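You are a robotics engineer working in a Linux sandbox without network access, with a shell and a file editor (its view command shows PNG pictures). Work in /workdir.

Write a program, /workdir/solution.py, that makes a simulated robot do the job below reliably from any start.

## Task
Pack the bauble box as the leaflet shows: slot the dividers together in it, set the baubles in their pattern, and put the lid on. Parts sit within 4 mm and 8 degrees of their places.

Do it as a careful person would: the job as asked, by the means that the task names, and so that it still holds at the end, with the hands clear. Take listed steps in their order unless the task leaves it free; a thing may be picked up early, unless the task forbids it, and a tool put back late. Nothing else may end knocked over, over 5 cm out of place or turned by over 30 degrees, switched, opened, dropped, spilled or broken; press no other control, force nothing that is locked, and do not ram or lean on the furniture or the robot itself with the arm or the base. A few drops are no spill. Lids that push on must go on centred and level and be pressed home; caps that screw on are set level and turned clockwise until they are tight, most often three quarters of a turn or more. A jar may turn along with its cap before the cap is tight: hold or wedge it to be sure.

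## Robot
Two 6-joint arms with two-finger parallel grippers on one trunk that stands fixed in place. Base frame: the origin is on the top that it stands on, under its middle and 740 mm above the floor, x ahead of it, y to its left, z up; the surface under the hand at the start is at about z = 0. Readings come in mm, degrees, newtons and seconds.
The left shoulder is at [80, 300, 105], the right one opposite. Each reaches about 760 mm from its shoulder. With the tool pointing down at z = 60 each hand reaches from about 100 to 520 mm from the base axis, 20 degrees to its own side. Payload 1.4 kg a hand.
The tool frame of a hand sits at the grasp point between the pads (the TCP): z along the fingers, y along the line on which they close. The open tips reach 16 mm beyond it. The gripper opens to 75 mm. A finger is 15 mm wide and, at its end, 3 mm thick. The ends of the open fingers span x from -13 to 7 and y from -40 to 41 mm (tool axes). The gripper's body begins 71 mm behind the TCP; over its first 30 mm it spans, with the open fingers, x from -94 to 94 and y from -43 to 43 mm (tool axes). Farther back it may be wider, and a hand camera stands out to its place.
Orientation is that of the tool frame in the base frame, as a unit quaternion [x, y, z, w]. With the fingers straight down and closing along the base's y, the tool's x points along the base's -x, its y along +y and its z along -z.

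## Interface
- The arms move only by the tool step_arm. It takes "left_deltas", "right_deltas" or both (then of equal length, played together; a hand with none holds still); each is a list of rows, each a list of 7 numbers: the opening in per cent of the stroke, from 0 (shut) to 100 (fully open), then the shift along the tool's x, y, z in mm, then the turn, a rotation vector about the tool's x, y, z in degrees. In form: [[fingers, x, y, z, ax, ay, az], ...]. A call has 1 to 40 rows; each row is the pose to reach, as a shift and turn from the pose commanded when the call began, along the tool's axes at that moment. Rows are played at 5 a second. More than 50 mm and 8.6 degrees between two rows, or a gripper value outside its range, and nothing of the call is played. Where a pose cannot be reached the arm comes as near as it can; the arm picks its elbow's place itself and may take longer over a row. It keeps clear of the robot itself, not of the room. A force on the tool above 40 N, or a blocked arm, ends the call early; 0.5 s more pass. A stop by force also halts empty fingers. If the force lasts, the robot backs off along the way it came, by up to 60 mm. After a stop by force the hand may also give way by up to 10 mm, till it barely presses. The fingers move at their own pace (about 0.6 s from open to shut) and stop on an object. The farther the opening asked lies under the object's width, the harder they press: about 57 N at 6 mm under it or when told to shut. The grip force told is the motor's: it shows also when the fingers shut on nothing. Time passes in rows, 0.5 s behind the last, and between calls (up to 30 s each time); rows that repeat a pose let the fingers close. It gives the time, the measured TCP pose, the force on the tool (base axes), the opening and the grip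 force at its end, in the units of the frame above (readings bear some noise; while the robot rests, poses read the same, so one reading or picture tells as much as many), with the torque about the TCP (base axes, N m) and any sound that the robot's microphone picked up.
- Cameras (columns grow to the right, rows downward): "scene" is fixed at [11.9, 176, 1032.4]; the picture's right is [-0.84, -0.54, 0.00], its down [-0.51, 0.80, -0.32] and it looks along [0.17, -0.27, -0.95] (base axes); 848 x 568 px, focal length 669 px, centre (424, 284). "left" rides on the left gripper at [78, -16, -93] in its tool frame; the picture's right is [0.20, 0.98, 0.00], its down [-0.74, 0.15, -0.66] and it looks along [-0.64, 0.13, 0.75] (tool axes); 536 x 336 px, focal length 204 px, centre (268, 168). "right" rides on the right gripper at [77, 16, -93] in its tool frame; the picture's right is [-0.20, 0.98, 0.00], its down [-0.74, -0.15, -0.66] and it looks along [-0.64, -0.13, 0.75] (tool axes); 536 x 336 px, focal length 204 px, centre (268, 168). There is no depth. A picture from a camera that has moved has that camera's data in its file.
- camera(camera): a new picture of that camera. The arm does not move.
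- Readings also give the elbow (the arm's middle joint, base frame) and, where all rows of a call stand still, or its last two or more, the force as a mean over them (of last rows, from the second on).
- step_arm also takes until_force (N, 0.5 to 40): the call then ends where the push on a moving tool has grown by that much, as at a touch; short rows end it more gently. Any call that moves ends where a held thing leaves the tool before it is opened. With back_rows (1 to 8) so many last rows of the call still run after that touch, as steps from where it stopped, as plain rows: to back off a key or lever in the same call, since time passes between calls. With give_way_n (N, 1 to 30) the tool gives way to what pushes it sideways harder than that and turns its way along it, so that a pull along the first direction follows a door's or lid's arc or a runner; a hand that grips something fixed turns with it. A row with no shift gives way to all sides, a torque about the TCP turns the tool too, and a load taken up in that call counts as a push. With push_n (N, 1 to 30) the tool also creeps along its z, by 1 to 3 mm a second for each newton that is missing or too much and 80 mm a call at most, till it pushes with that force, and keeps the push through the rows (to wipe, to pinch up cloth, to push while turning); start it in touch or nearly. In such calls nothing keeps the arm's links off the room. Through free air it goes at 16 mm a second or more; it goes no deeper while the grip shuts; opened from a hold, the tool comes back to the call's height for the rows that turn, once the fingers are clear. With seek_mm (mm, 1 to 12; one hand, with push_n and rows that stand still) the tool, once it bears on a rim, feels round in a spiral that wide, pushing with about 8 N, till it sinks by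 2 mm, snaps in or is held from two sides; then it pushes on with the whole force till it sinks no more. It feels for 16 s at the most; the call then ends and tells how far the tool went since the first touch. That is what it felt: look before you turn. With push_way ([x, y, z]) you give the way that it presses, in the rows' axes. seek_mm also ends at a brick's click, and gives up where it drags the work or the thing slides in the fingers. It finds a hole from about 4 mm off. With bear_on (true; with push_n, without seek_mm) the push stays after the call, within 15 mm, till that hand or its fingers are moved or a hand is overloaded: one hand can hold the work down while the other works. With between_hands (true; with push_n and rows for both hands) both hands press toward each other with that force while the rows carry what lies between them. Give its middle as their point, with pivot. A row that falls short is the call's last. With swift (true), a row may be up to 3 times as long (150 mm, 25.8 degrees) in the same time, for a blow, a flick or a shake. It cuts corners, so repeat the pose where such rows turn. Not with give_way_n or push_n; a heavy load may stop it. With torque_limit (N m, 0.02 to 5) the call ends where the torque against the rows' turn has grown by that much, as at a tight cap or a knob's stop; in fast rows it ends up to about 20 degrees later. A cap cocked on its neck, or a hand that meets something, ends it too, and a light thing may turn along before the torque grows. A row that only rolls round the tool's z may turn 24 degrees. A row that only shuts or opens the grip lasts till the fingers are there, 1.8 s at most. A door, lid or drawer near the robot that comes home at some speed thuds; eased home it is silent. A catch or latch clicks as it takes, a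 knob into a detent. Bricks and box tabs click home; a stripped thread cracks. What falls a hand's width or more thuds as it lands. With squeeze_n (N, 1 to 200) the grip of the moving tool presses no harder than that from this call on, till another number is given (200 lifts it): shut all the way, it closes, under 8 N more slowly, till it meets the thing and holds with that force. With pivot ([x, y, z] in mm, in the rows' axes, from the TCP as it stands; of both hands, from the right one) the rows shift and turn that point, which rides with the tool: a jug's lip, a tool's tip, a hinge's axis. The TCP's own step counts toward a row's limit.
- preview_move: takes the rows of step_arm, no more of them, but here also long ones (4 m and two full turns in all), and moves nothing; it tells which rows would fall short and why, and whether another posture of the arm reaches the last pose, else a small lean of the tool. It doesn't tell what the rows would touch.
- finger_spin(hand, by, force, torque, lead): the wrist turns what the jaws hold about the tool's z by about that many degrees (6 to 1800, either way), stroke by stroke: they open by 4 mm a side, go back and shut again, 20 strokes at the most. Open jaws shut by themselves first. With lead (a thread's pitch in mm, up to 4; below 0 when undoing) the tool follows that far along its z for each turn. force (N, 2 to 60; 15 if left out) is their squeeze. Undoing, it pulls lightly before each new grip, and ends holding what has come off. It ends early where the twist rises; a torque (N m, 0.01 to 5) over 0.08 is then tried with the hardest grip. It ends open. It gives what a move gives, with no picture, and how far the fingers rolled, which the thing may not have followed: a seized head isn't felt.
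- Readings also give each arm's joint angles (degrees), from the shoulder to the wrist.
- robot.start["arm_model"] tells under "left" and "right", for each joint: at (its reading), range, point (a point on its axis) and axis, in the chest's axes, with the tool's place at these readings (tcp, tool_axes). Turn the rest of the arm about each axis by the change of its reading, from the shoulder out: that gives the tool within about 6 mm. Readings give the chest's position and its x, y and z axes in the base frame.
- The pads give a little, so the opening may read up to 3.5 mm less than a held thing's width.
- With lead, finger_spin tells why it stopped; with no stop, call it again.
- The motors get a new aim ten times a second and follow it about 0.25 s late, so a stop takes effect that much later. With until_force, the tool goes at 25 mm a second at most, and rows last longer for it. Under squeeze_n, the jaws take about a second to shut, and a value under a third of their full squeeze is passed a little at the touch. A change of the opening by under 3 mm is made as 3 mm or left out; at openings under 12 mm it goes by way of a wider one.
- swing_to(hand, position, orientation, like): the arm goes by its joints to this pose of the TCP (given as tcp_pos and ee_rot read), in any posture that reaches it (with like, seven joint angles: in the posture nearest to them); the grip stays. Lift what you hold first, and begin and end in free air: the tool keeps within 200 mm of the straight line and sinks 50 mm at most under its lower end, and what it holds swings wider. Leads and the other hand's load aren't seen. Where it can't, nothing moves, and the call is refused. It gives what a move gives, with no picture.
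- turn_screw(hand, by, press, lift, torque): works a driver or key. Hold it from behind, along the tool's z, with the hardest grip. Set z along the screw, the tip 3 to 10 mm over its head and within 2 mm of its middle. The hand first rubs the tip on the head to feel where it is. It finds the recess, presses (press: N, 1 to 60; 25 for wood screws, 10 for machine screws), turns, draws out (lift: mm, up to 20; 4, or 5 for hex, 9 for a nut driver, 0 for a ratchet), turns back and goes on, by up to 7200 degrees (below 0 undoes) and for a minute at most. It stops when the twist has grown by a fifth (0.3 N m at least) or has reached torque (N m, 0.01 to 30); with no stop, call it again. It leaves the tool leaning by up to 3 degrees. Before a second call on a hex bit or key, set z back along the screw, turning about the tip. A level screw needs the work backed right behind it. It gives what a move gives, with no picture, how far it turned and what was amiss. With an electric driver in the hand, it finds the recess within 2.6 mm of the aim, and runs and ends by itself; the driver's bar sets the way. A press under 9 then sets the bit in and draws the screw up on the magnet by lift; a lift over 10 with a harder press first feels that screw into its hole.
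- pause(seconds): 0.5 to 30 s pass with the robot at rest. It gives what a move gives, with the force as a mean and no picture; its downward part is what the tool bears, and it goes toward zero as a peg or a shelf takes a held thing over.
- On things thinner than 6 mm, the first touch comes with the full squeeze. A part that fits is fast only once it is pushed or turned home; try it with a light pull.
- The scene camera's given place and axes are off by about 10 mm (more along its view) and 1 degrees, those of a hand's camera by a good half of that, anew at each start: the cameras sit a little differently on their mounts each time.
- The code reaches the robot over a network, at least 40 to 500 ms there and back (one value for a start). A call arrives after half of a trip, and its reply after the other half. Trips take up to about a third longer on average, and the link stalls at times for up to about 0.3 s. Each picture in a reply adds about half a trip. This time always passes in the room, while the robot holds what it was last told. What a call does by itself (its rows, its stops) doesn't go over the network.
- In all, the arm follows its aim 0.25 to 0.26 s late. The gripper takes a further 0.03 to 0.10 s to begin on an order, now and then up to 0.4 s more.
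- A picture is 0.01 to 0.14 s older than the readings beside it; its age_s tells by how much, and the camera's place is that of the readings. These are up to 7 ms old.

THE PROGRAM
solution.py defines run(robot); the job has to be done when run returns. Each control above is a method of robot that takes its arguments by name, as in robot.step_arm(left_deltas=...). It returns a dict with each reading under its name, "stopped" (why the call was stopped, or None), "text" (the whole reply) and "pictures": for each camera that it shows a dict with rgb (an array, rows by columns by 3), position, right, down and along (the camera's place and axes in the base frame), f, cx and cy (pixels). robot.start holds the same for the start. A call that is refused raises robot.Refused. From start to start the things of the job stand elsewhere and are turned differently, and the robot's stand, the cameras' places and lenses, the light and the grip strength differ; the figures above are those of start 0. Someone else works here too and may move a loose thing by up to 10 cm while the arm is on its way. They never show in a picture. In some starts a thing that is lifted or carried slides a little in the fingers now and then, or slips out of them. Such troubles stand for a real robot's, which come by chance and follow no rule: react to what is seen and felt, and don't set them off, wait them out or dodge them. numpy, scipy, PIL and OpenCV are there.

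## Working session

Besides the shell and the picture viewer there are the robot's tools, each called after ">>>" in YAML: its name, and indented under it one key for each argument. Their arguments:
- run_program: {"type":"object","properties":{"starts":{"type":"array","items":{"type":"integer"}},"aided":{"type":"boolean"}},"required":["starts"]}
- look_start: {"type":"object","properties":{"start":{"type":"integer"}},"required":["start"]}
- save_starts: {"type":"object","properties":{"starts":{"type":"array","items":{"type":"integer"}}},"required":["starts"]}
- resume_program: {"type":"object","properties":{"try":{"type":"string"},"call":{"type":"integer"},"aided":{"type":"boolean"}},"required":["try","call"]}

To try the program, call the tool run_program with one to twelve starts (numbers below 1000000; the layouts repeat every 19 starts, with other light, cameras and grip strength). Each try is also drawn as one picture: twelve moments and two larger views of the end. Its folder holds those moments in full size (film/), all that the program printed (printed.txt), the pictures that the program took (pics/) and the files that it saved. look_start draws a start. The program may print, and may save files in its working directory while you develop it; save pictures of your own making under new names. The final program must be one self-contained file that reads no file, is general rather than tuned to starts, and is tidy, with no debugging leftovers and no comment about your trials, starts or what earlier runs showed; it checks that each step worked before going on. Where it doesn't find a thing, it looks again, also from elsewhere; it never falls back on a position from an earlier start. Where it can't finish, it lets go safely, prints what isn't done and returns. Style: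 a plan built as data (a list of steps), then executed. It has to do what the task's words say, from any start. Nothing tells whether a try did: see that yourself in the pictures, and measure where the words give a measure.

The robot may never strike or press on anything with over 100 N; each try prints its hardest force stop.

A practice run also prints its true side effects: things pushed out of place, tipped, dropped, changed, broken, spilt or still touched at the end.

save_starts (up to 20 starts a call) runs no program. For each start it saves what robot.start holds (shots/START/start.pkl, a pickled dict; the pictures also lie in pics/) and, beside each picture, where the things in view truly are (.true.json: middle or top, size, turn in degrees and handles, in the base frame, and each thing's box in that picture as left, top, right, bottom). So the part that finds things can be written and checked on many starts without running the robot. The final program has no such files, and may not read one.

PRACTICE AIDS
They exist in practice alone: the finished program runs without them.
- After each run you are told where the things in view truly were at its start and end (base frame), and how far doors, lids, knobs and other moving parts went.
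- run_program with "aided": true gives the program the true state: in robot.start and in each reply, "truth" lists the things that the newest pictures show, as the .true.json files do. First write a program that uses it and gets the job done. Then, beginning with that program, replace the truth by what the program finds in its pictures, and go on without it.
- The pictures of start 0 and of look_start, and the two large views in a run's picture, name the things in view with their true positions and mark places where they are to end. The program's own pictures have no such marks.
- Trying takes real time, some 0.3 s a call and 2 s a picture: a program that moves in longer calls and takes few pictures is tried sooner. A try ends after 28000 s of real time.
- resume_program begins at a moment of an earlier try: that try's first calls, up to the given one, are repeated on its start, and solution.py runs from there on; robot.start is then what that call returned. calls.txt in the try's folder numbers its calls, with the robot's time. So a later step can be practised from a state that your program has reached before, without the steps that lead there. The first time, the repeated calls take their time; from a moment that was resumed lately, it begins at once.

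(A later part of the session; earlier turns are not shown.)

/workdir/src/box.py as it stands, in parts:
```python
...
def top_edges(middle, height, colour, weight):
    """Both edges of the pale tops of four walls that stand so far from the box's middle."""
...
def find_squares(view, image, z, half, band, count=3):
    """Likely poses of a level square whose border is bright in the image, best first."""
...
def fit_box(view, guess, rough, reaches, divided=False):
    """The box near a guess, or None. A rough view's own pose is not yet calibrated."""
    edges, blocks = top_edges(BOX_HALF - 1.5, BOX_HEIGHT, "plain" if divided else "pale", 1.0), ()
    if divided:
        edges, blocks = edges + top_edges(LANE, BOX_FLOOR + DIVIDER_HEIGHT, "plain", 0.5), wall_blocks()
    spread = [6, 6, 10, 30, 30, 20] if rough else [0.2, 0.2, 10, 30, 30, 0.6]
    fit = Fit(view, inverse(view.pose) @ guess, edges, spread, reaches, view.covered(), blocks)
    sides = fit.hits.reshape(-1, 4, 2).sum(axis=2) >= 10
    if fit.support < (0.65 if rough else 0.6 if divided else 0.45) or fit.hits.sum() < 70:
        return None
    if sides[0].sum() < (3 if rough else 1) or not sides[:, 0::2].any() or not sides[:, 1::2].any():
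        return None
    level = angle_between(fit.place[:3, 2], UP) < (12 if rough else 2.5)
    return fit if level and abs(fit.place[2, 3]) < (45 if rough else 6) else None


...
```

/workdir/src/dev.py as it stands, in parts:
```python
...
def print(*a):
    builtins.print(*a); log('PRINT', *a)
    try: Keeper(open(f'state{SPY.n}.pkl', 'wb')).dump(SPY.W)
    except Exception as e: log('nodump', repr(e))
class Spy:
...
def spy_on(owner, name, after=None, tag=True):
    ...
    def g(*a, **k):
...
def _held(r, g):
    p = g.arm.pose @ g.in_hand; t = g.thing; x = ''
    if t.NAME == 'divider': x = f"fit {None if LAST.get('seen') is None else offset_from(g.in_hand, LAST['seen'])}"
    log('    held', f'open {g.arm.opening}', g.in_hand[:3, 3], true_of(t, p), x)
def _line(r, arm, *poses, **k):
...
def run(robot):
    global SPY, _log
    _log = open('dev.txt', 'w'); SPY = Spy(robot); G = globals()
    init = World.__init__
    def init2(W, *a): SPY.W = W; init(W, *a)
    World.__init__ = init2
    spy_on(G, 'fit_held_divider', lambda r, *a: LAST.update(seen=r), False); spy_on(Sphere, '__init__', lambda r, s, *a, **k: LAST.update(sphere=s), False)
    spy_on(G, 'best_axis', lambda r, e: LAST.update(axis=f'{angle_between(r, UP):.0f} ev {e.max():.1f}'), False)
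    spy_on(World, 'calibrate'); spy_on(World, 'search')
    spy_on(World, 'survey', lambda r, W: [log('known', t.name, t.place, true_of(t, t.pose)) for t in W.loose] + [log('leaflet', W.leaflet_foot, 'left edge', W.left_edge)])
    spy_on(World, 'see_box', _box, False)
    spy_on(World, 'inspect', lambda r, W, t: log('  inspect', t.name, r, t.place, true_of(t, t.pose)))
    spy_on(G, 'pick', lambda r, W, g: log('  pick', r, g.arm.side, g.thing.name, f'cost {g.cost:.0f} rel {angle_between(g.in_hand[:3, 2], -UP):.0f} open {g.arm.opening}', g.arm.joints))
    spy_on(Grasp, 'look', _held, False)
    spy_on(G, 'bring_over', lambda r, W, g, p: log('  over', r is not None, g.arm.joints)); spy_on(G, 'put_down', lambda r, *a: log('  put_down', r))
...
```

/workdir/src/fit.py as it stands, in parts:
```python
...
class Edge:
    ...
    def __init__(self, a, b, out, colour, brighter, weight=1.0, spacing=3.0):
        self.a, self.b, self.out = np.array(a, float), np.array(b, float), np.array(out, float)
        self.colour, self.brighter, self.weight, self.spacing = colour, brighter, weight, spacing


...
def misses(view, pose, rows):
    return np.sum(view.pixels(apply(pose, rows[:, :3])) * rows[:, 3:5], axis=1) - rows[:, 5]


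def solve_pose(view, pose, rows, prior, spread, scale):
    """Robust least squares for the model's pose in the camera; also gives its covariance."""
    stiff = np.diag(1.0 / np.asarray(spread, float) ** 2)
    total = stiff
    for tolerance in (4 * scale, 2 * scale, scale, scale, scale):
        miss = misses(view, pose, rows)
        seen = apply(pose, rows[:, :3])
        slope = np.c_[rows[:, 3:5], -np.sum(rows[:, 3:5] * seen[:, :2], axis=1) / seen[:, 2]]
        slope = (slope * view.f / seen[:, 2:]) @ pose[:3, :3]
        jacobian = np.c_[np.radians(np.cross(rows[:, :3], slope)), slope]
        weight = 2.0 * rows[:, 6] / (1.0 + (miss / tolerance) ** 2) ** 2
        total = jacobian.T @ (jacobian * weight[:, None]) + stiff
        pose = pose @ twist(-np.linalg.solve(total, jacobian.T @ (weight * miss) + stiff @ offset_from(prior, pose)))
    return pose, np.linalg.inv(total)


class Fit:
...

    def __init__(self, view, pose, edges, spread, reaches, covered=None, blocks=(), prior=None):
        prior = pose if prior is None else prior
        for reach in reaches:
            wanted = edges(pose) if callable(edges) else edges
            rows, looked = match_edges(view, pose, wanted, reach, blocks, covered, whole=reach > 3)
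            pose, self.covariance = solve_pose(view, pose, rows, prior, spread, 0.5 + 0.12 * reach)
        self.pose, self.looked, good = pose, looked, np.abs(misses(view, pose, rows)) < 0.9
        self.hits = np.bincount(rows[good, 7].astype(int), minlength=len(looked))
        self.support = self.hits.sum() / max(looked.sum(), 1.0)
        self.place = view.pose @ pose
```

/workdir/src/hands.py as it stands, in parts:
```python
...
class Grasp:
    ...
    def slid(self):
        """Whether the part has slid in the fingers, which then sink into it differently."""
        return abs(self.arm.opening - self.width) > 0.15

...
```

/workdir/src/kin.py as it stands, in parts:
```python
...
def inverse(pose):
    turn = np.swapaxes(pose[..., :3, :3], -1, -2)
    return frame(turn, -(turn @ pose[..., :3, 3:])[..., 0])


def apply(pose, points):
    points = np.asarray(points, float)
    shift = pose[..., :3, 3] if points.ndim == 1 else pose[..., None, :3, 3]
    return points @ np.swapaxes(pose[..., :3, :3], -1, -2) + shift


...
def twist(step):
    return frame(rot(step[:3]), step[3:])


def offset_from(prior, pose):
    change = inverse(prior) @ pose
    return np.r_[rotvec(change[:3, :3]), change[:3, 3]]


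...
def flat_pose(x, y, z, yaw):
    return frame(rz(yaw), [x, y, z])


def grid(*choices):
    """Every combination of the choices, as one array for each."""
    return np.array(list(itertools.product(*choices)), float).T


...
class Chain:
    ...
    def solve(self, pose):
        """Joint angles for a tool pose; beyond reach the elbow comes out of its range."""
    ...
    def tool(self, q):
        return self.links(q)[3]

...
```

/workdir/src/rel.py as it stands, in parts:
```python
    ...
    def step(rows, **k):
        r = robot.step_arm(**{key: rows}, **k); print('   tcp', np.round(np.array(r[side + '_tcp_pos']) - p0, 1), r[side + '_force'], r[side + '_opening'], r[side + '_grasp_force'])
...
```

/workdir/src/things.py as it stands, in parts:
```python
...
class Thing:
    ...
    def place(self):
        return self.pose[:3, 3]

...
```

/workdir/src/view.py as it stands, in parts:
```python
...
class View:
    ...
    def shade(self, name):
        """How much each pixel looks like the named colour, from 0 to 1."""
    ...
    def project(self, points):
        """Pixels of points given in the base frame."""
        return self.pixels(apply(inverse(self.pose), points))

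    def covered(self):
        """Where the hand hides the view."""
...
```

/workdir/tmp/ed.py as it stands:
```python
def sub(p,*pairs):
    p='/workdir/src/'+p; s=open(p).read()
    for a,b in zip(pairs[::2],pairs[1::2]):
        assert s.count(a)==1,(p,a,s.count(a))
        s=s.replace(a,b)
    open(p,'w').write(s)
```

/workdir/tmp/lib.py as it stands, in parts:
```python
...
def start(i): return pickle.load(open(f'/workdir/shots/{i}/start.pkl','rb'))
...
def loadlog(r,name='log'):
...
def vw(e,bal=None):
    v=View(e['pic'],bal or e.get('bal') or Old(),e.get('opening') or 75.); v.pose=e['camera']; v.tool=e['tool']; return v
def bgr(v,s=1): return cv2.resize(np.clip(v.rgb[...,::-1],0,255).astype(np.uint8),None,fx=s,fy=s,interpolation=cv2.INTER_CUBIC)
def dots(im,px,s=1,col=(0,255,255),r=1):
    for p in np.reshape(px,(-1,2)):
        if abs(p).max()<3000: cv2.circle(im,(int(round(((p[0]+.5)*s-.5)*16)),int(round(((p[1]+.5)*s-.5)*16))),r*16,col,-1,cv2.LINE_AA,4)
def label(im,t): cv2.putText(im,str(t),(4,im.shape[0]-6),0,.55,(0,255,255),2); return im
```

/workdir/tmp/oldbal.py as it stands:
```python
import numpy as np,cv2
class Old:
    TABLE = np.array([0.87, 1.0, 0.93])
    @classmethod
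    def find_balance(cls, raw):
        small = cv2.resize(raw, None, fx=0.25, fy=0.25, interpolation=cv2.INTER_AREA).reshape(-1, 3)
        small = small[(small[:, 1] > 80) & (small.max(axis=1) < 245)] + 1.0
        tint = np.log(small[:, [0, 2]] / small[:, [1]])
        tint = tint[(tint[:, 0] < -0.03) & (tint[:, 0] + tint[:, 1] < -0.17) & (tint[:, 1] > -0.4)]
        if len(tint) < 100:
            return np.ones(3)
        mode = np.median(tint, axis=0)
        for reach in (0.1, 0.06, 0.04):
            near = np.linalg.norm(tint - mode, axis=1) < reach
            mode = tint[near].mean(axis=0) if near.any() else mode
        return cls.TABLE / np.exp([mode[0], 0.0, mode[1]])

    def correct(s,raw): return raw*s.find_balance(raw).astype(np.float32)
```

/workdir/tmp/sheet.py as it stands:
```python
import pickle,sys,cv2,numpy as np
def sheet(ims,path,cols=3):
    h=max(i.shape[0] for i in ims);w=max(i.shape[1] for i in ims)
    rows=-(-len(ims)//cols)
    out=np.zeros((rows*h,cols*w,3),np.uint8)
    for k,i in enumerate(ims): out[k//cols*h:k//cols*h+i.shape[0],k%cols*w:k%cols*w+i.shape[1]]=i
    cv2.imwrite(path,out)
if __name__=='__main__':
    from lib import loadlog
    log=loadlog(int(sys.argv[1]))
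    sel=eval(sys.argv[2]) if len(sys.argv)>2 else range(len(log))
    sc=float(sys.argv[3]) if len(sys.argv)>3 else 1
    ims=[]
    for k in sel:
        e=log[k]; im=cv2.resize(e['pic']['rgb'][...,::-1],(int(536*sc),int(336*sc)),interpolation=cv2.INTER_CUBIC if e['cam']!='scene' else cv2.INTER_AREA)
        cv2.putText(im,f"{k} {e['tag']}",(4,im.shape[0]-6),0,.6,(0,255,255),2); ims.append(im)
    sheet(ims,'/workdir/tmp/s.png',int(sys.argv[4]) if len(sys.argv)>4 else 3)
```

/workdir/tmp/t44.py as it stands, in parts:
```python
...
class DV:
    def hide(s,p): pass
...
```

```bash
cd /workdir/tmp; cat > t106.py <<'E'
from lib import *
L=loadlog(4302); ims=[]
true=flat_pose(317,126,0,-9)
for k,e in enumerate(L[:60]):
    if e['cam']!='left': continue
    v=vw(e)
    inside = np.minimum(v.shade("plain") + 0.6 * (v.shade("red") + v.shade("green") + v.shade("gold")), 1)
    sq=[s for rise in (0,-22,22) for s in find_squares(v,inside,BOX_HEIGHT+rise,BOX_HALF,14.)]
    near=[np.linalg.norm(s[:2,3]-true[:2,3]) for s in sq]
    fit=Fit(v,inverse(v.pose)@true,top_edges(BOX_HALF-1.5,BOX_HEIGHT,'pale',1.),[6,6,10,30,30,20],(18,8,3,2),v.covered())
    print(k,np.round(near[:3]),round(min(near,default=999)),'| sup',round(fit.support,2),fit.hits,fit.looked.astype(int),fit.place[:3,3].round())
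    if k in (0,2,6,11,13,17,22,24): 
        im=bgr(v,2); dots(im,v.project(apply(fit.place,grid((-72,-69,69,72),np.arange(-60,61,20),(54,)).T)),2,(0,0,255)); ims.append(label(im[:400,300:900].copy(),k))
sheet(ims,'s.png',3)
out=[]
for s in range(1000,1100):
    S=start(s)
    for c in ('left','right'):
        r=S['pictures'][c]['rgb']; out.append(((r[:150].min(axis=2)>250).mean(),s,c))
print(sorted(out)[::-1][:10]); print([( (e['pic']['rgb'][:150].min(axis=2)>250).mean().round(2)) for e in L[:7]])
E
python3 t106.py
```

```text
0 [ 46. 255.  25.] 19 | sup 0.49 [21  0  2  6 34  0  6 17] [22 22 16 16 34 33 17 17] [292. 106.  13.]
1 [ 26. 245. 310.] 20 | sup 0.55 [ 0  9 21  0 21 18 22  2] [20 20 21 21 22 22 22 22] [327. 106.  -5.]
2 [ 25. 196.  45.] 25 | sup 0.29 [ 1 14  2 17 22  0  2  0] [21 22 23 23 29 29 27 27] [327. 148.  -5.]
3 [ 49. 213.  37.] 32 | sup 0.42 [ 0 20 15  0 27  0  8  0] [20 20 17 17 27 27 19 18] [358.  96. -15.]
4 [233. 330. 400.] 208 | sup 0.0 [0 0 0 0 0 0 0 0] [0 0 0 0 0 0 0 0] [317. 126.   0.]
5 [ 27. 292. 255.] 14 | sup 0.61 [ 0 25 34 16  0  0 30  3] [25 25 34 34  0  0 30 30] [332. 125.   6.]
6 [ 94.  28. 255.] 7 | sup 0.41 [20  0 14  0 34  0  1  3] [22 23 14 14 35 35 17 17] [297. 124.  12.]
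11 [  7. 249. 309.] 6 | sup 0.51 [ 0 51 35  0 32 19  0  0] [53 51 35 35 48 48  0  0] [323. 122.   1.]
12 [ 37.  70. 235.] 26 | sup 0.46 [19  0 11  0 31  0  9  0] [21 21 11 11 31 31 14 13] [310. 109. -15.]
13 [ 21. 227.  40.] 21 | sup 0.58 [ 0 37 41  0 35 19 12 40] [41 42 41 42 35 36 40 40] [311. 104.   0.]
14 [399. 206. 348.] 37 | sup 1.0 [ 0  0  0  0 10  9 36 32] [ 0  0  0  0 10  9 36 32] [349. 128.  38.]
15 [ 45. 249. 284.] 13 | sup 0.54 [11  0 21  2 29 27  3  3] [23 23 21 20 31 31 15 15] [301.  96.   2.]
16 [  4. 213.  39.] 4 | sup 0.72 [ 0 33 26 13 26 37 32 32] [33 33 35 36 36 37 32 33] [314. 125.  -1.]
17 [  6. 231.  34.] 6 | sup 0.59 [ 0 33 24  0 36 17 19 20] [33 33 24 25 36 35 33 33] [318. 131.  -0.]
18 [  6. 212. 201.] 4 | sup 0.66 [ 0 24 18  6 19 26  8 26] [24 24 23 23 19 26 26 26] [318. 130.  -2.]
19 [ 11.  76. 249.] 3 | sup 0.52 [ 0 26 22  0 30  9 12 16] [29 29 22 22 31 31 29 29] [323. 123.   7.]
22 [ 4. 70. 33.] 4 | sup 0.51 [ 6 37 42  0 43  0  0 23] [40 40 42 43 43 43 20 23] [317. 126.  -1.]
23 [ 11.  45. 213.] 10 | sup 0.48 [ 0 22 17  0 31  0 21  0] [22 22 20 20 31 31 21 21] [316. 123.   6.]
24 [  4. 260. 194.] 4 | sup 0.63 [ 0 43  0 32 34  7 29 38] [42 43 29 32 34 34 38 38] [317. 125.  -1.]
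25 [185. 242. 325.] 169 | sup 1.0 [ 0  0  0  0  5  5 20 16] [ 0  0  0  0  5  5 20 16] [338. 136.  24.]
26 [  7. 191. 206.] 7 | sup 0.62 [ 0 30 33  0 29 25  4 25] [30 30 33 33 29 29 25 25] [318. 125.   2.]
27 [  3. 214.  94.] 3 | sup 0.55 [31  0 31  0 22 10 19  4] [31 31 31 31 22 23 23 22] [324. 125.   7.]
28 [  4.  33. 204.] 4 | sup 0.64 [ 0 29 21 19 39 31 19 43] [38 39 36 37 39 39 43 43] [317. 124.  -1.]
29 [  7. 169. 180.] 7 | sup 0.51 [ 0 27 16  0 28  3  0 24] [27 27 16 18 28 28 23 24] [320. 127.   0.]
30 [  9. 182. 219.] 9 | sup 0.56 [ 0 24 29  1 30  5 21  8] [24 24 29 28 30 30 22 22] [318. 127.   3.]
31 [ 3. 82. 83.] 3 | sup 0.55 [ 0 38  2 26  4 38 15 42] [44 44 25 28 38 38 42 42] [317. 124.  -3.]
32 [  3. 169.  57.] 3 | sup 0.43 [ 0 10 20  0 18 14 23  0] [26 26 20 22 29 28 23 23] [321. 116.  -7.]
33 [  4. 237. 333.] 4 | sup 0.5 [ 0 40 35  0 47  0  0 10] [45 44 35 34 47 47  0 10] [317. 127.  -1.]
34 [  9. 221. 237.] 9 | sup 0.59 [ 0 19 20  0 20 14 22  1] [19 19 20 20 21 21 22 22] [319. 124.   2.]
35 [  3. 237.  39.] 3 | sup 0.64 [ 0 30 24  0 33 33 15 17] [30 30 25 26 33 33 30 30] [318. 127.   4.]
36 [  3. 220. 207.] 3 | sup 0.59 [ 0 24 19  2 13 17  6 25] [24 24 23 23 15 20 26 26] [318. 127.   0.]
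37 [  3. 189. 190.] 3 | sup 0.63 [ 0 45 16  4 50 51  0 19] [45 45 33 34 50 51 15 19] [318. 125.   1.]
38 [ 11. 189. 207.] 11 | sup 0.49 [ 0 24 21  0 30  0  0 21] [25 26 21 22 30 31 21 21] [320. 122.   2.]
39 [  7. 191. 206.] 7 | sup 0.6 [ 0 29 32  0 29 25 10 13] [29 29 32 32 29 29 25 25] [317. 124.   4.]
40 [  4.  33. 199.] 4 | sup 0.69 [ 0 35 18 35 38 27 20 43] [38 39 36 37 38 39 43 43] [317. 125.  -1.]
41 [ 3. 34. 39.] 3 | sup 0.61 [ 0 29 40 11 25 10 13 20] [30 30 40 40 25 24 26 26] [318. 127.   1.]
42 [  3.  39. 213.] 3 | sup 0.46 [ 0 20 17  0 32  0  8 11] [22 22 21 21 32 31 22 21] [316. 127.   5.]
43 [  3. 243.  34.] 3 | sup 0.6 [32  9 28  0 38 14 30 21] [41 41 28 29 38 38 36 38] [318. 124.   2.]
44 [  3. 215. 271.] 3 | sup 0.52 [ 0 18 15  2 19 10 22  0] [19 19 20 20 21 21 22 22] [315. 123.   5.]
45 [  3. 225.  63.] 3 | sup 0.39 [ 0 17 10  3 46  0 19 20] [41 41 27 28 46 46 32 36] [310. 120.   3.]
46 [  3. 201.  39.] 3 | sup 0.5 [ 0 23 22  1 32  0 27  0] [23 23 23 23 32 31 27 27] [314. 122.   3.]
47 [  3. 225.  63.] 3 | sup 0.56 [ 0 24 23  0 27 35  8 37] [33 33 27 27 40 40 37 37] [318. 125.   2.]
48 [  9. 195.  28.] 9 | sup 0.46 [ 0 20 11  0 32  0  0 18] [21 21 17 17 32 31 18 18] [317. 125.   3.]
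49 [  3.  39. 237.] 3 | sup 0.61 [38  7 42  3 36 24  6 26] [39 39 42 42 44 44 23 26] [317. 125.   1.]
50 [  9. 213.  45.] 9 | sup 0.53 [ 0 22 20  0 31  0 12 15] [22 22 20 20 31 31 21 21] [317. 126.   4.]
51 [  3. 260. 194.] 3 | sup 0.72 [ 0 43 19 30 35 15 30 39] [42 43 28 30 35 36 39 39] [319. 127.   0.]
52 [  3. 183. 198.] 3 | sup 0.68 [16 18 37  5 30 30 32 14] [34 34 37 37 30 32 32 32] [322. 123.   1.]
53 [  3. 201.  34.] 3 | sup 0.86 [ 0 38 35 36 39 41 38 44] [38 38 35 36 39 41 44 44] [319. 127.   1.]
54 [  3.  45. 176.] 3 | sup 0.49 [ 0 19 29  0 30  0 25  0] [22 22 29 29 30 30 25 25] [314. 127.   2.]
55 [361. 231.   7.] 7 | sup 0.9 [ 8 14  0  0  0  0 22 20] [15 14  0  0  0  0 22 20] [296. 151.  44.]
56 [ 57.   3. 219.] 3 | sup 0.58 [ 0 35 32  0 46 33  0 11] [42 41 36 37 47 51  4 11] [316. 126.   2.]
57 [  3. 220. 207.] 3 | sup 0.61 [ 0 24 16  6 20 25  1 26] [24 24 23 23 20 26 26 26] [318. 127.   0.]
[(np.float64(0.13121890547263682), 1096, 'right'), (np.float64(0.02078358208955224), 1063, 'left'), (np.float64(0.009154228855721393), 1049, 'left'), (np.float64(0.0071393034825870645), 1067, 'left'), (np.float64(0.006554726368159204), 1011, 'left'), (np.float64(0.005435323383084577), 1023, 'left'), (np.float64(0.001654228855721393), 1029, 'left'), (np.float64(0.0013059701492537314), 1085, 'left'), (np.float64(0.0012935323383084577), 1016, 'left'), (np.float64(0.00043532338308457713), 1031, 'left')]
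[np.float64(0.1), np.float64(0.23), np.float64(0.25), np.float64(0.18), np.float64(0.21), np.float64(0.1), np.float64(0.27)]
```

View /workdir/tmp/s.png

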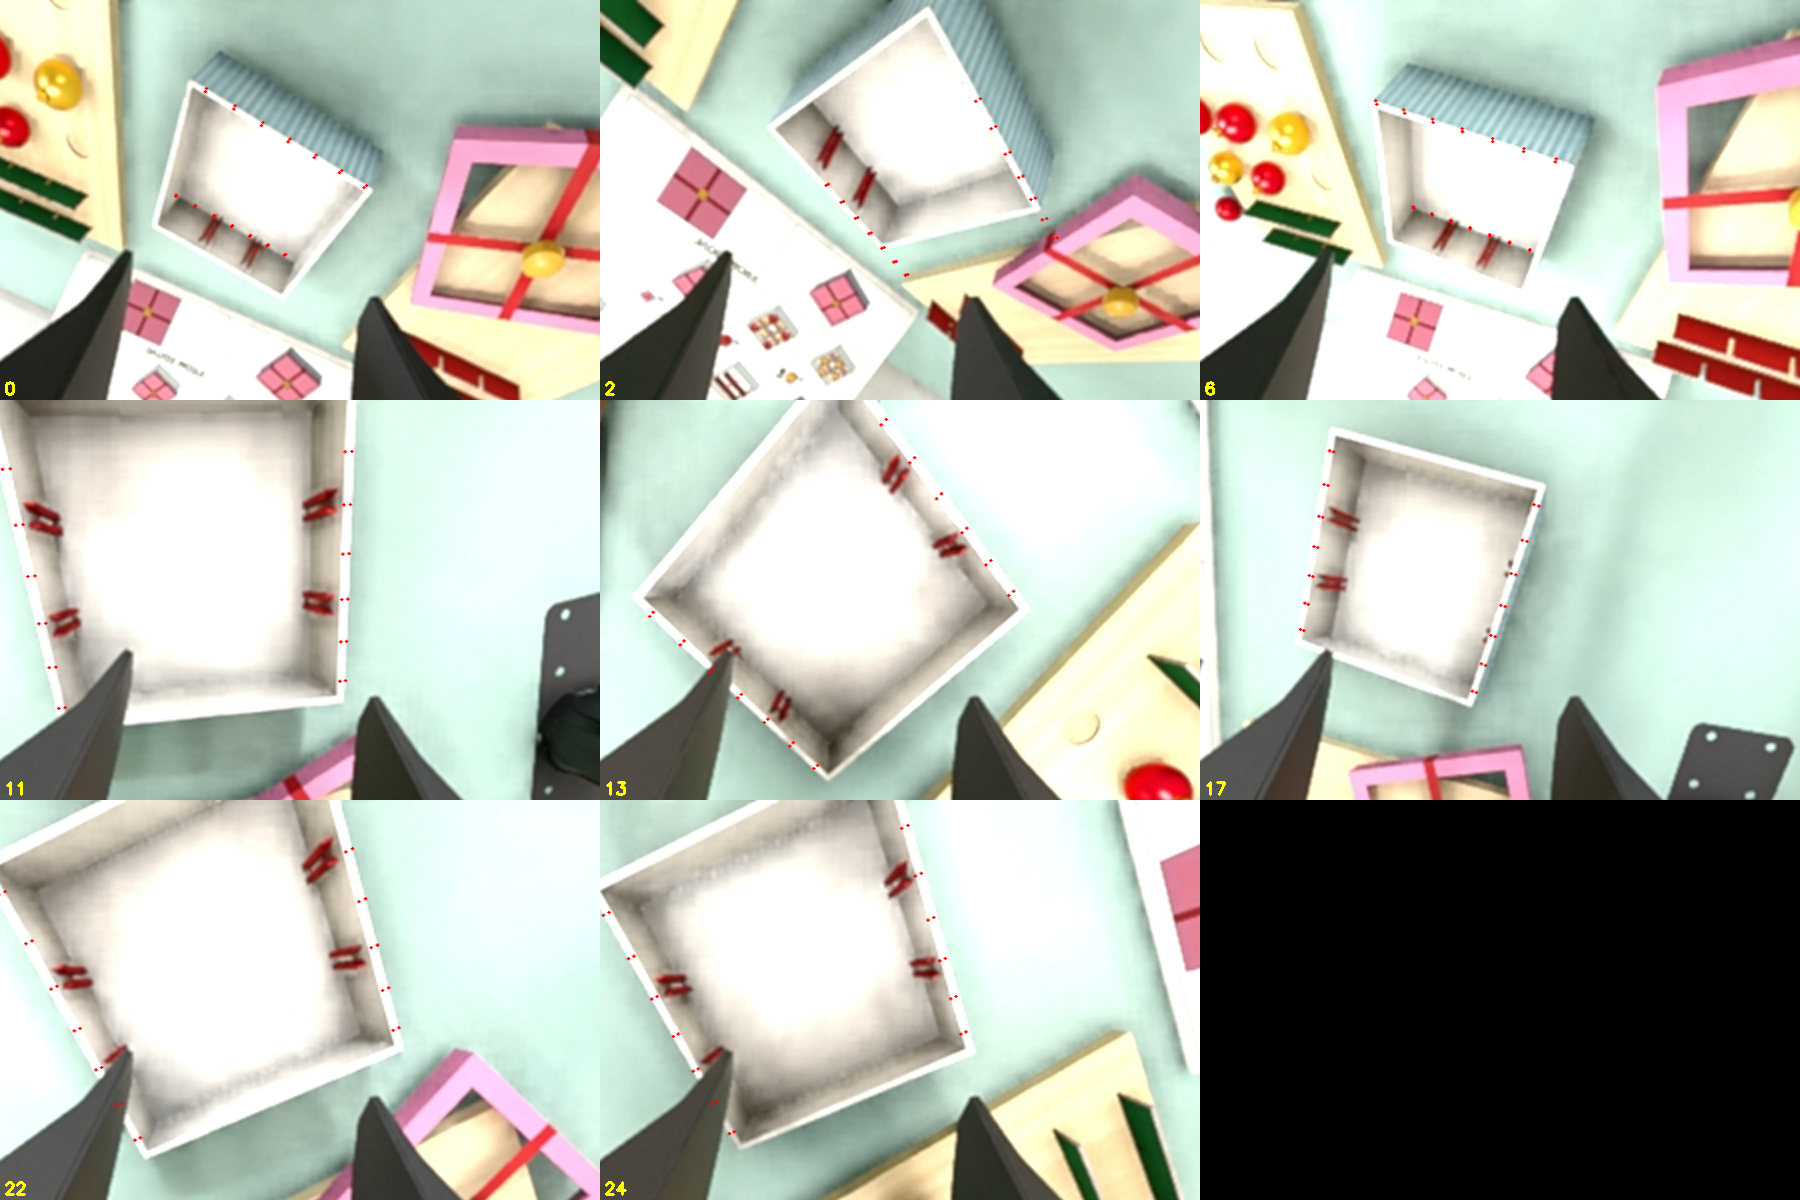

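```bash
cd /workdir/tmp; cp ../src/fit.py fit_old.py; cp ../src/box.py box_old.py; cat > e2.py <<'E'
from ed import sub
sub('fit.py',
'''def solve_pose(view, pose, rows, prior, spread, scale):
    """Robust least squares for the model's pose in the camera; also gives its covariance."""
    stiff = np.diag(1.0 / np.asarray(spread, float) ** 2)
    total = stiff
    for tolerance in (4 * scale, 2 * scale, scale, scale, scale):
        miss = misses(view, pose, rows)
''','''def solve_pose(view, pose, rows, prior, spread, scale):
    """Robust least squares for the model's pose in the camera and for how far glare moves its edges outward."""
    stiff = np.diag(1.0 / np.asarray(spread, float) ** 2)
    total, glare = stiff, 0.0
    for tolerance in (4 * scale, 2 * scale, scale, scale, scale):
        miss = misses(view, pose, rows) + glare
''',
'''        jacobian = np.c_[np.radians(np.cross(rows[:, :3], slope)), slope]
''','''        jacobian = np.c_[np.radians(np.cross(rows[:, :3], slope)), slope, np.ones(len(rows))]
''',
'''        pose = pose @ twist(-np.linalg.solve(total, jacobian.T @ (weight * miss) + stiff @ offset_from(prior, pose)))
    return pose, np.linalg.inv(total)
''','''        step = np.linalg.solve(total, jacobian.T @ (weight * miss) + stiff @ np.r_[offset_from(prior, pose), glare])
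        pose, glare = pose @ twist(-step[:6]), np.clip(glare - step[6], 0.0, 1.0)
    return pose, glare, np.linalg.inv(total)[:6, :6]
''',
'''    def __init__(self, view, pose, edges, spread, reaches, covered=None, blocks=(), prior=None):
        prior = pose if prior is None else prior
''','''    def __init__(self, view, pose, edges, spread, reaches, covered=None, blocks=(), prior=None, glare=0.001):
        prior, spread = pose if prior is None else prior, [*spread, glare]
''',
'''            pose, self.covariance = solve_pose(view, pose, rows, prior, spread, 0.5 + 0.12 * reach)
        self.pose, self.looked, good = pose, looked, np.abs(misses(view, pose, rows)) < 0.9
''','''            pose, glare, self.covariance = solve_pose(view, pose, rows, prior, spread, 0.5 + 0.12 * reach)
        self.pose, self.looked, good = pose, looked, np.abs(misses(view, pose, rows) + glare) < 0.9
''')
sub('box.py','''reaches, view.covered(), blocks)''','''reaches, view.covered(), blocks, glare=0.3)''')
E
python3 e2.py; grep -n "Fit(\|solve_pose\|prior" ../src/*.py | grep -v calib; cat > t107.py <<'E'
from lib import *
import multiprocessing as mp
NEW=dict(globals())
def variants():
    G={}
    for f in open('/workdir/src/ORDER').read().split():
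        p={'fit.py':'/workdir/tmp/fit_old.py','box.py':'/workdir/tmp/box_old.py'}.get(f,'/workdir/src/'+f)
        exec(compile(open(p).read(),f,'exec'),G)
    return G
OLD=variants()
def one(run):
    L=loadlog(run); out={'old':[], 'new':[]}; cal={'old':0,'new':0}; n=0; gl=[]
    for e in L:
        v=vw(e)
        if 'calibrate' in e['tag']:
            n+=1
            for k,G in (('old',OLD),('new',NEW)): cal[k]+=G['find_box'](v,True) is not None
        elif 'bring_over' in e['tag'] or 'sits' in e['tag']:
            B=[t for t in e['truth'] if t['name']=='bauble box']
            if not B: continue
            if e['held']:
                K={'divider':Divider,'bauble':Bauble,'lid':Lid}[e['held'][0].split()[-1]]
                v.hide(apply(v.tool@e['held'][1],K.CORNERS))
            for k,G in (('old',OLD),('new',NEW)):
                f=G['fit_box'](v,e['box'],False,(10,5,3,2))
                out[k].append(np.r_[f.place[:3,3]-np.r_[B[0]['centre'][:2],0],f.support] if f else np.full(4,np.nan))
    s=f'{run} cal {n} {cal}'
    for k in out:
        a=np.array(out[k]); s+=f' | {k} miss {np.isnan(a[:,0]).sum()}/{len(a)} xy {np.sqrt(np.nanmean(a[:,:2]**2)*2):.2f} z {np.nanmean(a[:,2]):.2f} sup {np.nanmean(a[:,3]):.2f}'
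    return s
if __name__=='__main__':
    runs=[4302,4300,4301,4303,4304,4305,4306,4307,4308,4310,4311,3596,3531,3511,3547,3522,3528,3551,3518,3526,3537,3568,3582]
    with mp.Pool(os.cpu_count()) as P:
        for s in P.imap(one,runs): print(s,flush=True)
E
nproc; OMP_NUM_THREADS=1 OPENBLAS_NUM_THREADS=1 timeout 560 python3 t107.py
```

```text
../src/box.py:61:    fit = Fit(view, inverse(view.pose) @ guess, edges, spread, reaches, view.covered(), blocks, glare=0.3)
../src/divider.py:29:    fit = Fit(view, inverse(view.pose) @ guess, divider_edges(colour, BOARD_TOP - GROOVE_FLOOR),
../src/fit.py:102:def solve_pose(view, pose, rows, prior, spread, scale):
../src/fit.py:114:        step = np.linalg.solve(total, jacobian.T @ (weight * miss) + stiff @ np.r_[offset_from(prior, pose), glare])
../src/fit.py:122:    def __init__(self, view, pose, edges, spread, reaches, covered=None, blocks=(), prior=None, glare=0.001):
../src/fit.py:123:        prior, spread = pose if prior is None else prior, [*spread, glare]
../src/fit.py:127:            pose, glare, self.covariance = solve_pose(view, pose, rows, prior, spread, 0.5 + 0.12 * reach)
../src/kin.py:82:def offset_from(prior, pose):
../src/kin.py:83:    change = inverse(prior) @ pose
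../src/lid.py:27:    fit = Fit(view, inverse(view.pose) @ guess, lid_edges, spread, reaches, view.covered())
../src/things.py:129:        fit = Fit(view, guess, top, [0.1, 4.0, 0.1, 0.1, 0.1, 8.0], (9, 4, 2), view.covered())
2
4302 cal 60 {'old': 15, 'new': 54} | old miss 3/39 xy 2.32 z 0.31 sup 0.86 | new miss 3/39 xy 2.42 z 0.33 sup 0.98
4300 cal 8 {'old': 8, 'new': 8} | old miss 20/22 xy 0.96 z -0.24 sup 0.95 | new miss 20/22 xy 0.94 z -0.23 sup 0.96
4301 cal 8 {'old': 8, 'new': 8} | old miss 1/37 xy 1.15 z -0.24 sup 0.99 | new miss 1/37 xy 1.15 z -0.24 sup 0.99
4303 cal 8 {'old': 8, 'new': 8} | old miss 1/45 xy 0.94 z -0.08 sup 0.99 | new miss 1/45 xy 0.96 z -0.09 sup 0.99
4304 cal 8 {'old': 8, 'new': 8} | old miss 2/37 xy 1.12 z -0.18 sup 0.98 | new miss 2/37 xy 1.13 z -0.22 sup 0.99
4305 cal 8 {'old': 8, 'new': 8} | old miss 1/37 xy 0.68 z -0.17 sup 0.99 | new miss 1/37 xy 0.67 z -0.18 sup 0.99
4306 cal 8 {'old': 8, 'new': 8} | old miss 1/38 xy 1.50 z -0.51 sup 0.97 | new miss 1/38 xy 1.52 z -0.53 sup 0.97
4307 cal 8 {'old': 8, 'new': 8} | old miss 1/38 xy 1.41 z -0.23 sup 0.97 | new miss 1/38 xy 1.39 z -0.27 sup 0.97
4308 cal 8 {'old': 8, 'new': 8} | old miss 1/37 xy 1.40 z -0.17 sup 0.99 | new miss 1/37 xy 1.40 z -0.18 sup 0.99
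4310 cal 13 {'old': 13, 'new': 13} | old miss 1/40 xy 1.29 z -0.05 sup 0.99 | new miss 1/40 xy 1.31 z -0.07 sup 0.99
4311 cal 8 {'old': 8, 'new': 8} | old miss 1/37 xy 1.38 z 0.05 sup 0.98 | new miss 1/37 xy 1.40 z 0.04 sup 0.98
3596 cal 8 {'old': 8, 'new': 8} | old miss 2/40 xy 0.98 z 0.02 sup 1.00 | new miss 2/40 xy 0.99 z 0.02 sup 1.00
3531 cal 8 {'old': 8, 'new': 8} | old miss 2/37 xy 1.55 z 0.69 sup 0.98 | new miss 2/37 xy 1.55 z 0.69 sup 0.98
3511 cal 8 {'old': 8, 'new': 8} | old miss 1/37 xy 1.49 z 0.04 sup 0.99 | new miss 1/37 xy 1.50 z 0.02 sup 0.99
3547 cal 8 {'old': 8, 'new': 8} | old miss 2/40 xy 1.00 z -0.13 sup 0.99 | new miss 2/40 xy 1.01 z -0.15 sup 0.99
3522 cal 13 {'old': 13, 'new': 13} | old miss 1/37 xy 1.83 z -0.16 sup 0.98 | new miss 1/37 xy 1.88 z -0.20 sup 0.99
3528 cal 8 {'old': 8, 'new': 8} | old miss 2/38 xy 0.84 z -0.45 sup 0.97 | new miss 2/38 xy 0.93 z -0.46 sup 0.99
3551 cal 8 {'old': 8, 'new': 8} | old miss 1/43 xy 1.10 z -0.56 sup 0.96 | new miss 1/43 xy 1.15 z -0.56 sup 0.99
3518 cal 8 {'old': 8, 'new': 8} | old miss 2/38 xy 1.13 z -0.17 sup 0.97 | new miss 2/38 xy 1.14 z -0.14 sup 0.98
3526 cal 8 {'old': 8, 'new': 8} | old miss 1/37 xy 0.75 z -0.31 sup 0.99 | new miss 1/37 xy 0.74 z -0.33 sup 0.99
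3537 cal 8 {'old': 8, 'new': 8} | old miss 0/26 xy 1.15 z -0.65 sup 0.98 | new miss 0/26 xy 1.16 z -0.65 sup 0.98
3568 cal 8 {'old': 8, 'new': 8} | old miss 41/105 xy 1.14 z -0.17 sup 0.97 | new miss 41/105 xy 1.17 z -0.21 sup 0.97
3582 cal 8 {'old': 8, 'new': 8} | old miss 1/37 xy 1.07 z -0.27 sup 0.99 | new miss 1/37 xy 1.07 z -0.28 sup 0.99
```

```bash
cd /workdir/tmp; python3 - <<'E'
from ed import sub
sub('fit.py','blocks=(), prior=None, glare=0.001):\n        prior, spread = pose if prior is None else prior, [*spread, glare]','blocks=(), glare=0.001):\n        prior, spread = pose, [*spread, glare]')
s=open('/workdir/src/dev.py').read()
s=s.replace("""    if t.NAME == 'divider': x = f"fit {None if LAST.get('seen') is None else offset_from(g.in_hand, LAST['seen'])}"\n""","""    if t.NAME == 'divider': x = 'SLID' if g.slid() else ''\n""")
s=s.replace("spy_on(G, 'fit_held_divider', lambda r, *a: LAST.update(seen=r), False); ","")
open('/workdir/src/dev.py','w').write(s)
E
cd ..; grep -n "fourth side" runs/043_start103/dev.txt | cut -c1-100; a=$(grep -n "STEP gold bauble at the third side" runs/043_start103/dev.txt | cut -d: -f1); b=$(grep -n "STEP gold bauble at the fourth side None" runs/043_start103/dev.txt | cut -d: -f1); sed -n "${a},${b}p" runs/043_start103/dev.txt | cut -c1-170; grep "sits" runs/043_start103/dev.txt | tail -11 | cut -c1-140; cat tmp/t94.py
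```

```text
137: 478.6 #278 p65 STEP gold bauble at the fourth side EXC
138: 478.6 #278 p65 PRINT gold bauble at the fourth side: the gold bauble at the fourth side doesn't
152: 523.9 #309 p73 STEP gold bauble at the fourth side EXC
153: 523.9 #309 p73 PRINT gold bauble at the fourth side: the gold bauble at the fourth side doesn't
163: 552.4 #325 p77 STEP gold bauble at the fourth side None
 436.3 #252 p58 STEP gold bauble at the third side None
 440.0 #254 p59     refit True [ 354.1 -185.8   29.7] | est-true [ 1.1 -1.5 -0.3] tilt 6/0 raw 6 ev 1.75 1.00 1.00 0.95
 440.0 #254 p59   inspect the gold bauble True [ 354.1 -185.8   29.7] | est-true [ 1.1 -1.5 -0.3] tilt 6/0
 445.8 #256 p60     refit True [ 356.5 -187.1   30.1] | est-true [ 3.5 -3.1  0.1] tilt 0/0 raw 1 ev 3.00 1.00 0.90 0.95
 451.4 #260 p60      down [-0.1 -1.2  0.9]
 453.8 #263 p61     held open 8.1 [14.5  0.4 34.9] | est-true [ 0.9 -0.9 -0.2] tilt 1/4 
 456.3 #264 p61   pick None left the gold bauble cost 7 rel 32 open 8.1 [57.5 45.7 46.6 52.7 85.5 -0.6]
 459.2 #266 p62     held open 8.1 [14.4  0.5 34.4] | est-true [ 1.2 -1.  -0.2] tilt 1/4 
 459.2 #266 p62   over True [ 23.4   1.3 108.1  40.1  88.1   2.1]
 464.1 #269 p62      down [ 0.  -0.8 -0.3]
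 478.6 #278 p65   sits False 23 ev 4.7 SLOT| est-true [-3.1 -0.5 -1. ] tilt 0/15
 478.6 #278 p65 STEP gold bauble at the fourth side EXC
 478.6 #278 p65 PRINT gold bauble at the fourth side: the gold bauble at the fourth side doesn't sit right
 482.8 #279 p65   recover None
 485.6 #281 p66     refit True [401.2 140.7  21.9] | est-true [-0.8 -1.3 -1.1] tilt 0/15 raw 15 ev 1.73 1.00 0.60 0.93
 485.6 #281 p66   inspect the gold bauble True [401.2 140.7  21.9] | est-true [-0.8 -1.3 -1.1] tilt 0/15
 487.9 #283 p67     refit True [401.4 140.9  22. ] | est-true [-0.6 -1.1 -1. ] tilt 0/15 raw 15 ev 3.84 1.00 0.65 0.93
 487.9 #283 p67   inspect the gold bauble True [401.4 140.9  22. ] | est-true [-0.6 -1.1 -1. ] tilt 0/15
 492.6 #285 p68     refit True [401.4 140.9  22. ] | est-true [-0.6 -1.1 -1. ] tilt 0/15 raw 15 ev 3.84 0.67 0.55 0.92
 498.6 #289 p68      down [ 1.2 -0.9  1.2]
 500.5 #292 p69     held open 7.6 [ 8.1  1.1 36.1] | est-true [-1.5  0.9 -1. ] tilt 1/15 
 503.2 #293 p69   pick None left the gold bauble cost 0 rel 16 open 7.6 [24.8 18.  85.4 62.4 90.6  5. ]
 504.6 #295 p70     held open 7.6 [ 6.7  0.3 35.6] | est-true [ 0.  -0.8  0.4] tilt 0/14 
 504.6 #295 p70   over True [24.8 16.5 87.1 61.4 90.   2.8]
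 511.5 #300 p70      down [-0.9  0.3  0.3]
 523.9 #309 p73   sits False 35 ev 2.8 SLOT| est-true [-5.1 -1.5  0. ] tilt 0/30
 523.9 #309 p73 STEP gold bauble at the fourth side EXC
 523.9 #309 p73 PRINT gold bauble at the fourth side: the gold bauble at the fourth side doesn't sit right
 527.5 #310 p73   recover None
 530.3 #312 p74     refit True [402.5 141.6  21.9] | est-true [ 0.1 -1.4 -0.5] tilt 30/30 raw 30 ev 1.95 1.00 0.68 0.93
 530.3 #312 p74   inspect the gold bauble True [402.5 141.6  21.9] | est-true [ 0.1 -1.4 -0.5] tilt 30/30
 537.0 #314 p75     refit True [402.8 143.5  22.5] | est-true [0.3 0.5 0.1] tilt 30/30 raw 30 ev 1.95 0.60 0.69 0.50
 543.4 #319 p75      down [ 1.1 -0.8  3.4]
 547.7 #321 p75   roll_back True
 550.1 #323 p76     refit True [399.6 141.2  22. ] | est-true [ 3.6 -2.8 -1. ] tilt 0/7 raw 7 ev 1.78 0.83 0.46 1.00
 550.1 #323 p76   inspect the gold bauble True [399.6 141.2  22. ] | est-true [ 3.6 -2.8 -1. ] tilt 0/7
 552.4 #325 p77   sits True 8 ev 2.1 SLOT| est-true [ 2.9 -2.5 -1. ] tilt 0/7
 552.4 #325 p77 STEP gold bauble at the fourth side None
 702.2 #420 p97   sits True 2 ev 3.4 SLOT| est-true [ 0.4 -0.5  0. ] tilt 0/0
 704.1 #422 p98   sits True 2 ev 2.1 SLOT| est-true [0. 0. 0.] tilt 0/0
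 705.8 #424 p99   sits True 5 ev 2.0 SLOT| est-true [-1.5  0.9  0. ] tilt 0/0
 707.7 #426 p100   sits True 1 ev 2.2 SLOT| est-true [0.1 0.5 0. ] tilt 0/0
 710.0 #428 p101   sits True 1 ev 1.8 SLOT| est-true [-0.5  0.1  0. ] tilt 0/0
 711.8 #430 p102   sits True 6 ev 1.9 SLOT| est-true [ 2.9 -2.5 -1. ] tilt 0/7
 714.0 #432 p103   sits True 5 ev 3.4 SLOT| est-true [-1.5  1.4  0. ] tilt 0/0
 716.0 #434 p104   sits True 5 ev 3.2 SLOT| est-true [ 0.6 -1.5  0. ] tilt 0/0
 718.2 #436 p105   sits True 4 ev 3.7 SLOT| est-true [ 1.5 -0.4  0. ] tilt 0/0
 720.3 #438 p106   sits True 1 ev 3.6 SLOT| est-true [ 0.4 -0.5  0. ] tilt 0/0
 759.7 #464 p111   sits True [351.8 143.   38. ] SLOT| est-true [0. 0. 0.] tilt 0/0 dyaw -0.0
from lib import *
allr=[]
for run in eval(sys.argv[1]):
    L=loadlog(run); T=L[-1]['truth']
    B=[t for t in T if t['name']=='bauble box'][0]; box=flat_pose(*B['centre'][:2],0,B['yaw']); out=[]
    for t in T:
        if t['name'].endswith('bauble'):
            p=apply(inverse(box),t['centre'])[:2]; d=p-np.round(p/47)*47; out.append((np.linalg.norm(d),t['tilt'])); allr.append((*d,*np.round(p/47)))
    print(run,len(out),'worst',' '.join(f'{d:.1f}' for d,_ in sorted(out)[::-1][:4]),'tilt',max(t for _,t in out), [ (t['name'][:5],t['tilt']) for t in T if 'bauble' not in t['name'] and t['tilt']>1 and 'leaf' not in t['name']])
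A=np.array(allr); print('rms',np.sqrt((A[:,:2]**2).sum(1).mean()), 'radial bias',(A[:,:2]*A[:,2:]).sum()/np.abs(A[:,2:]).sum())
```

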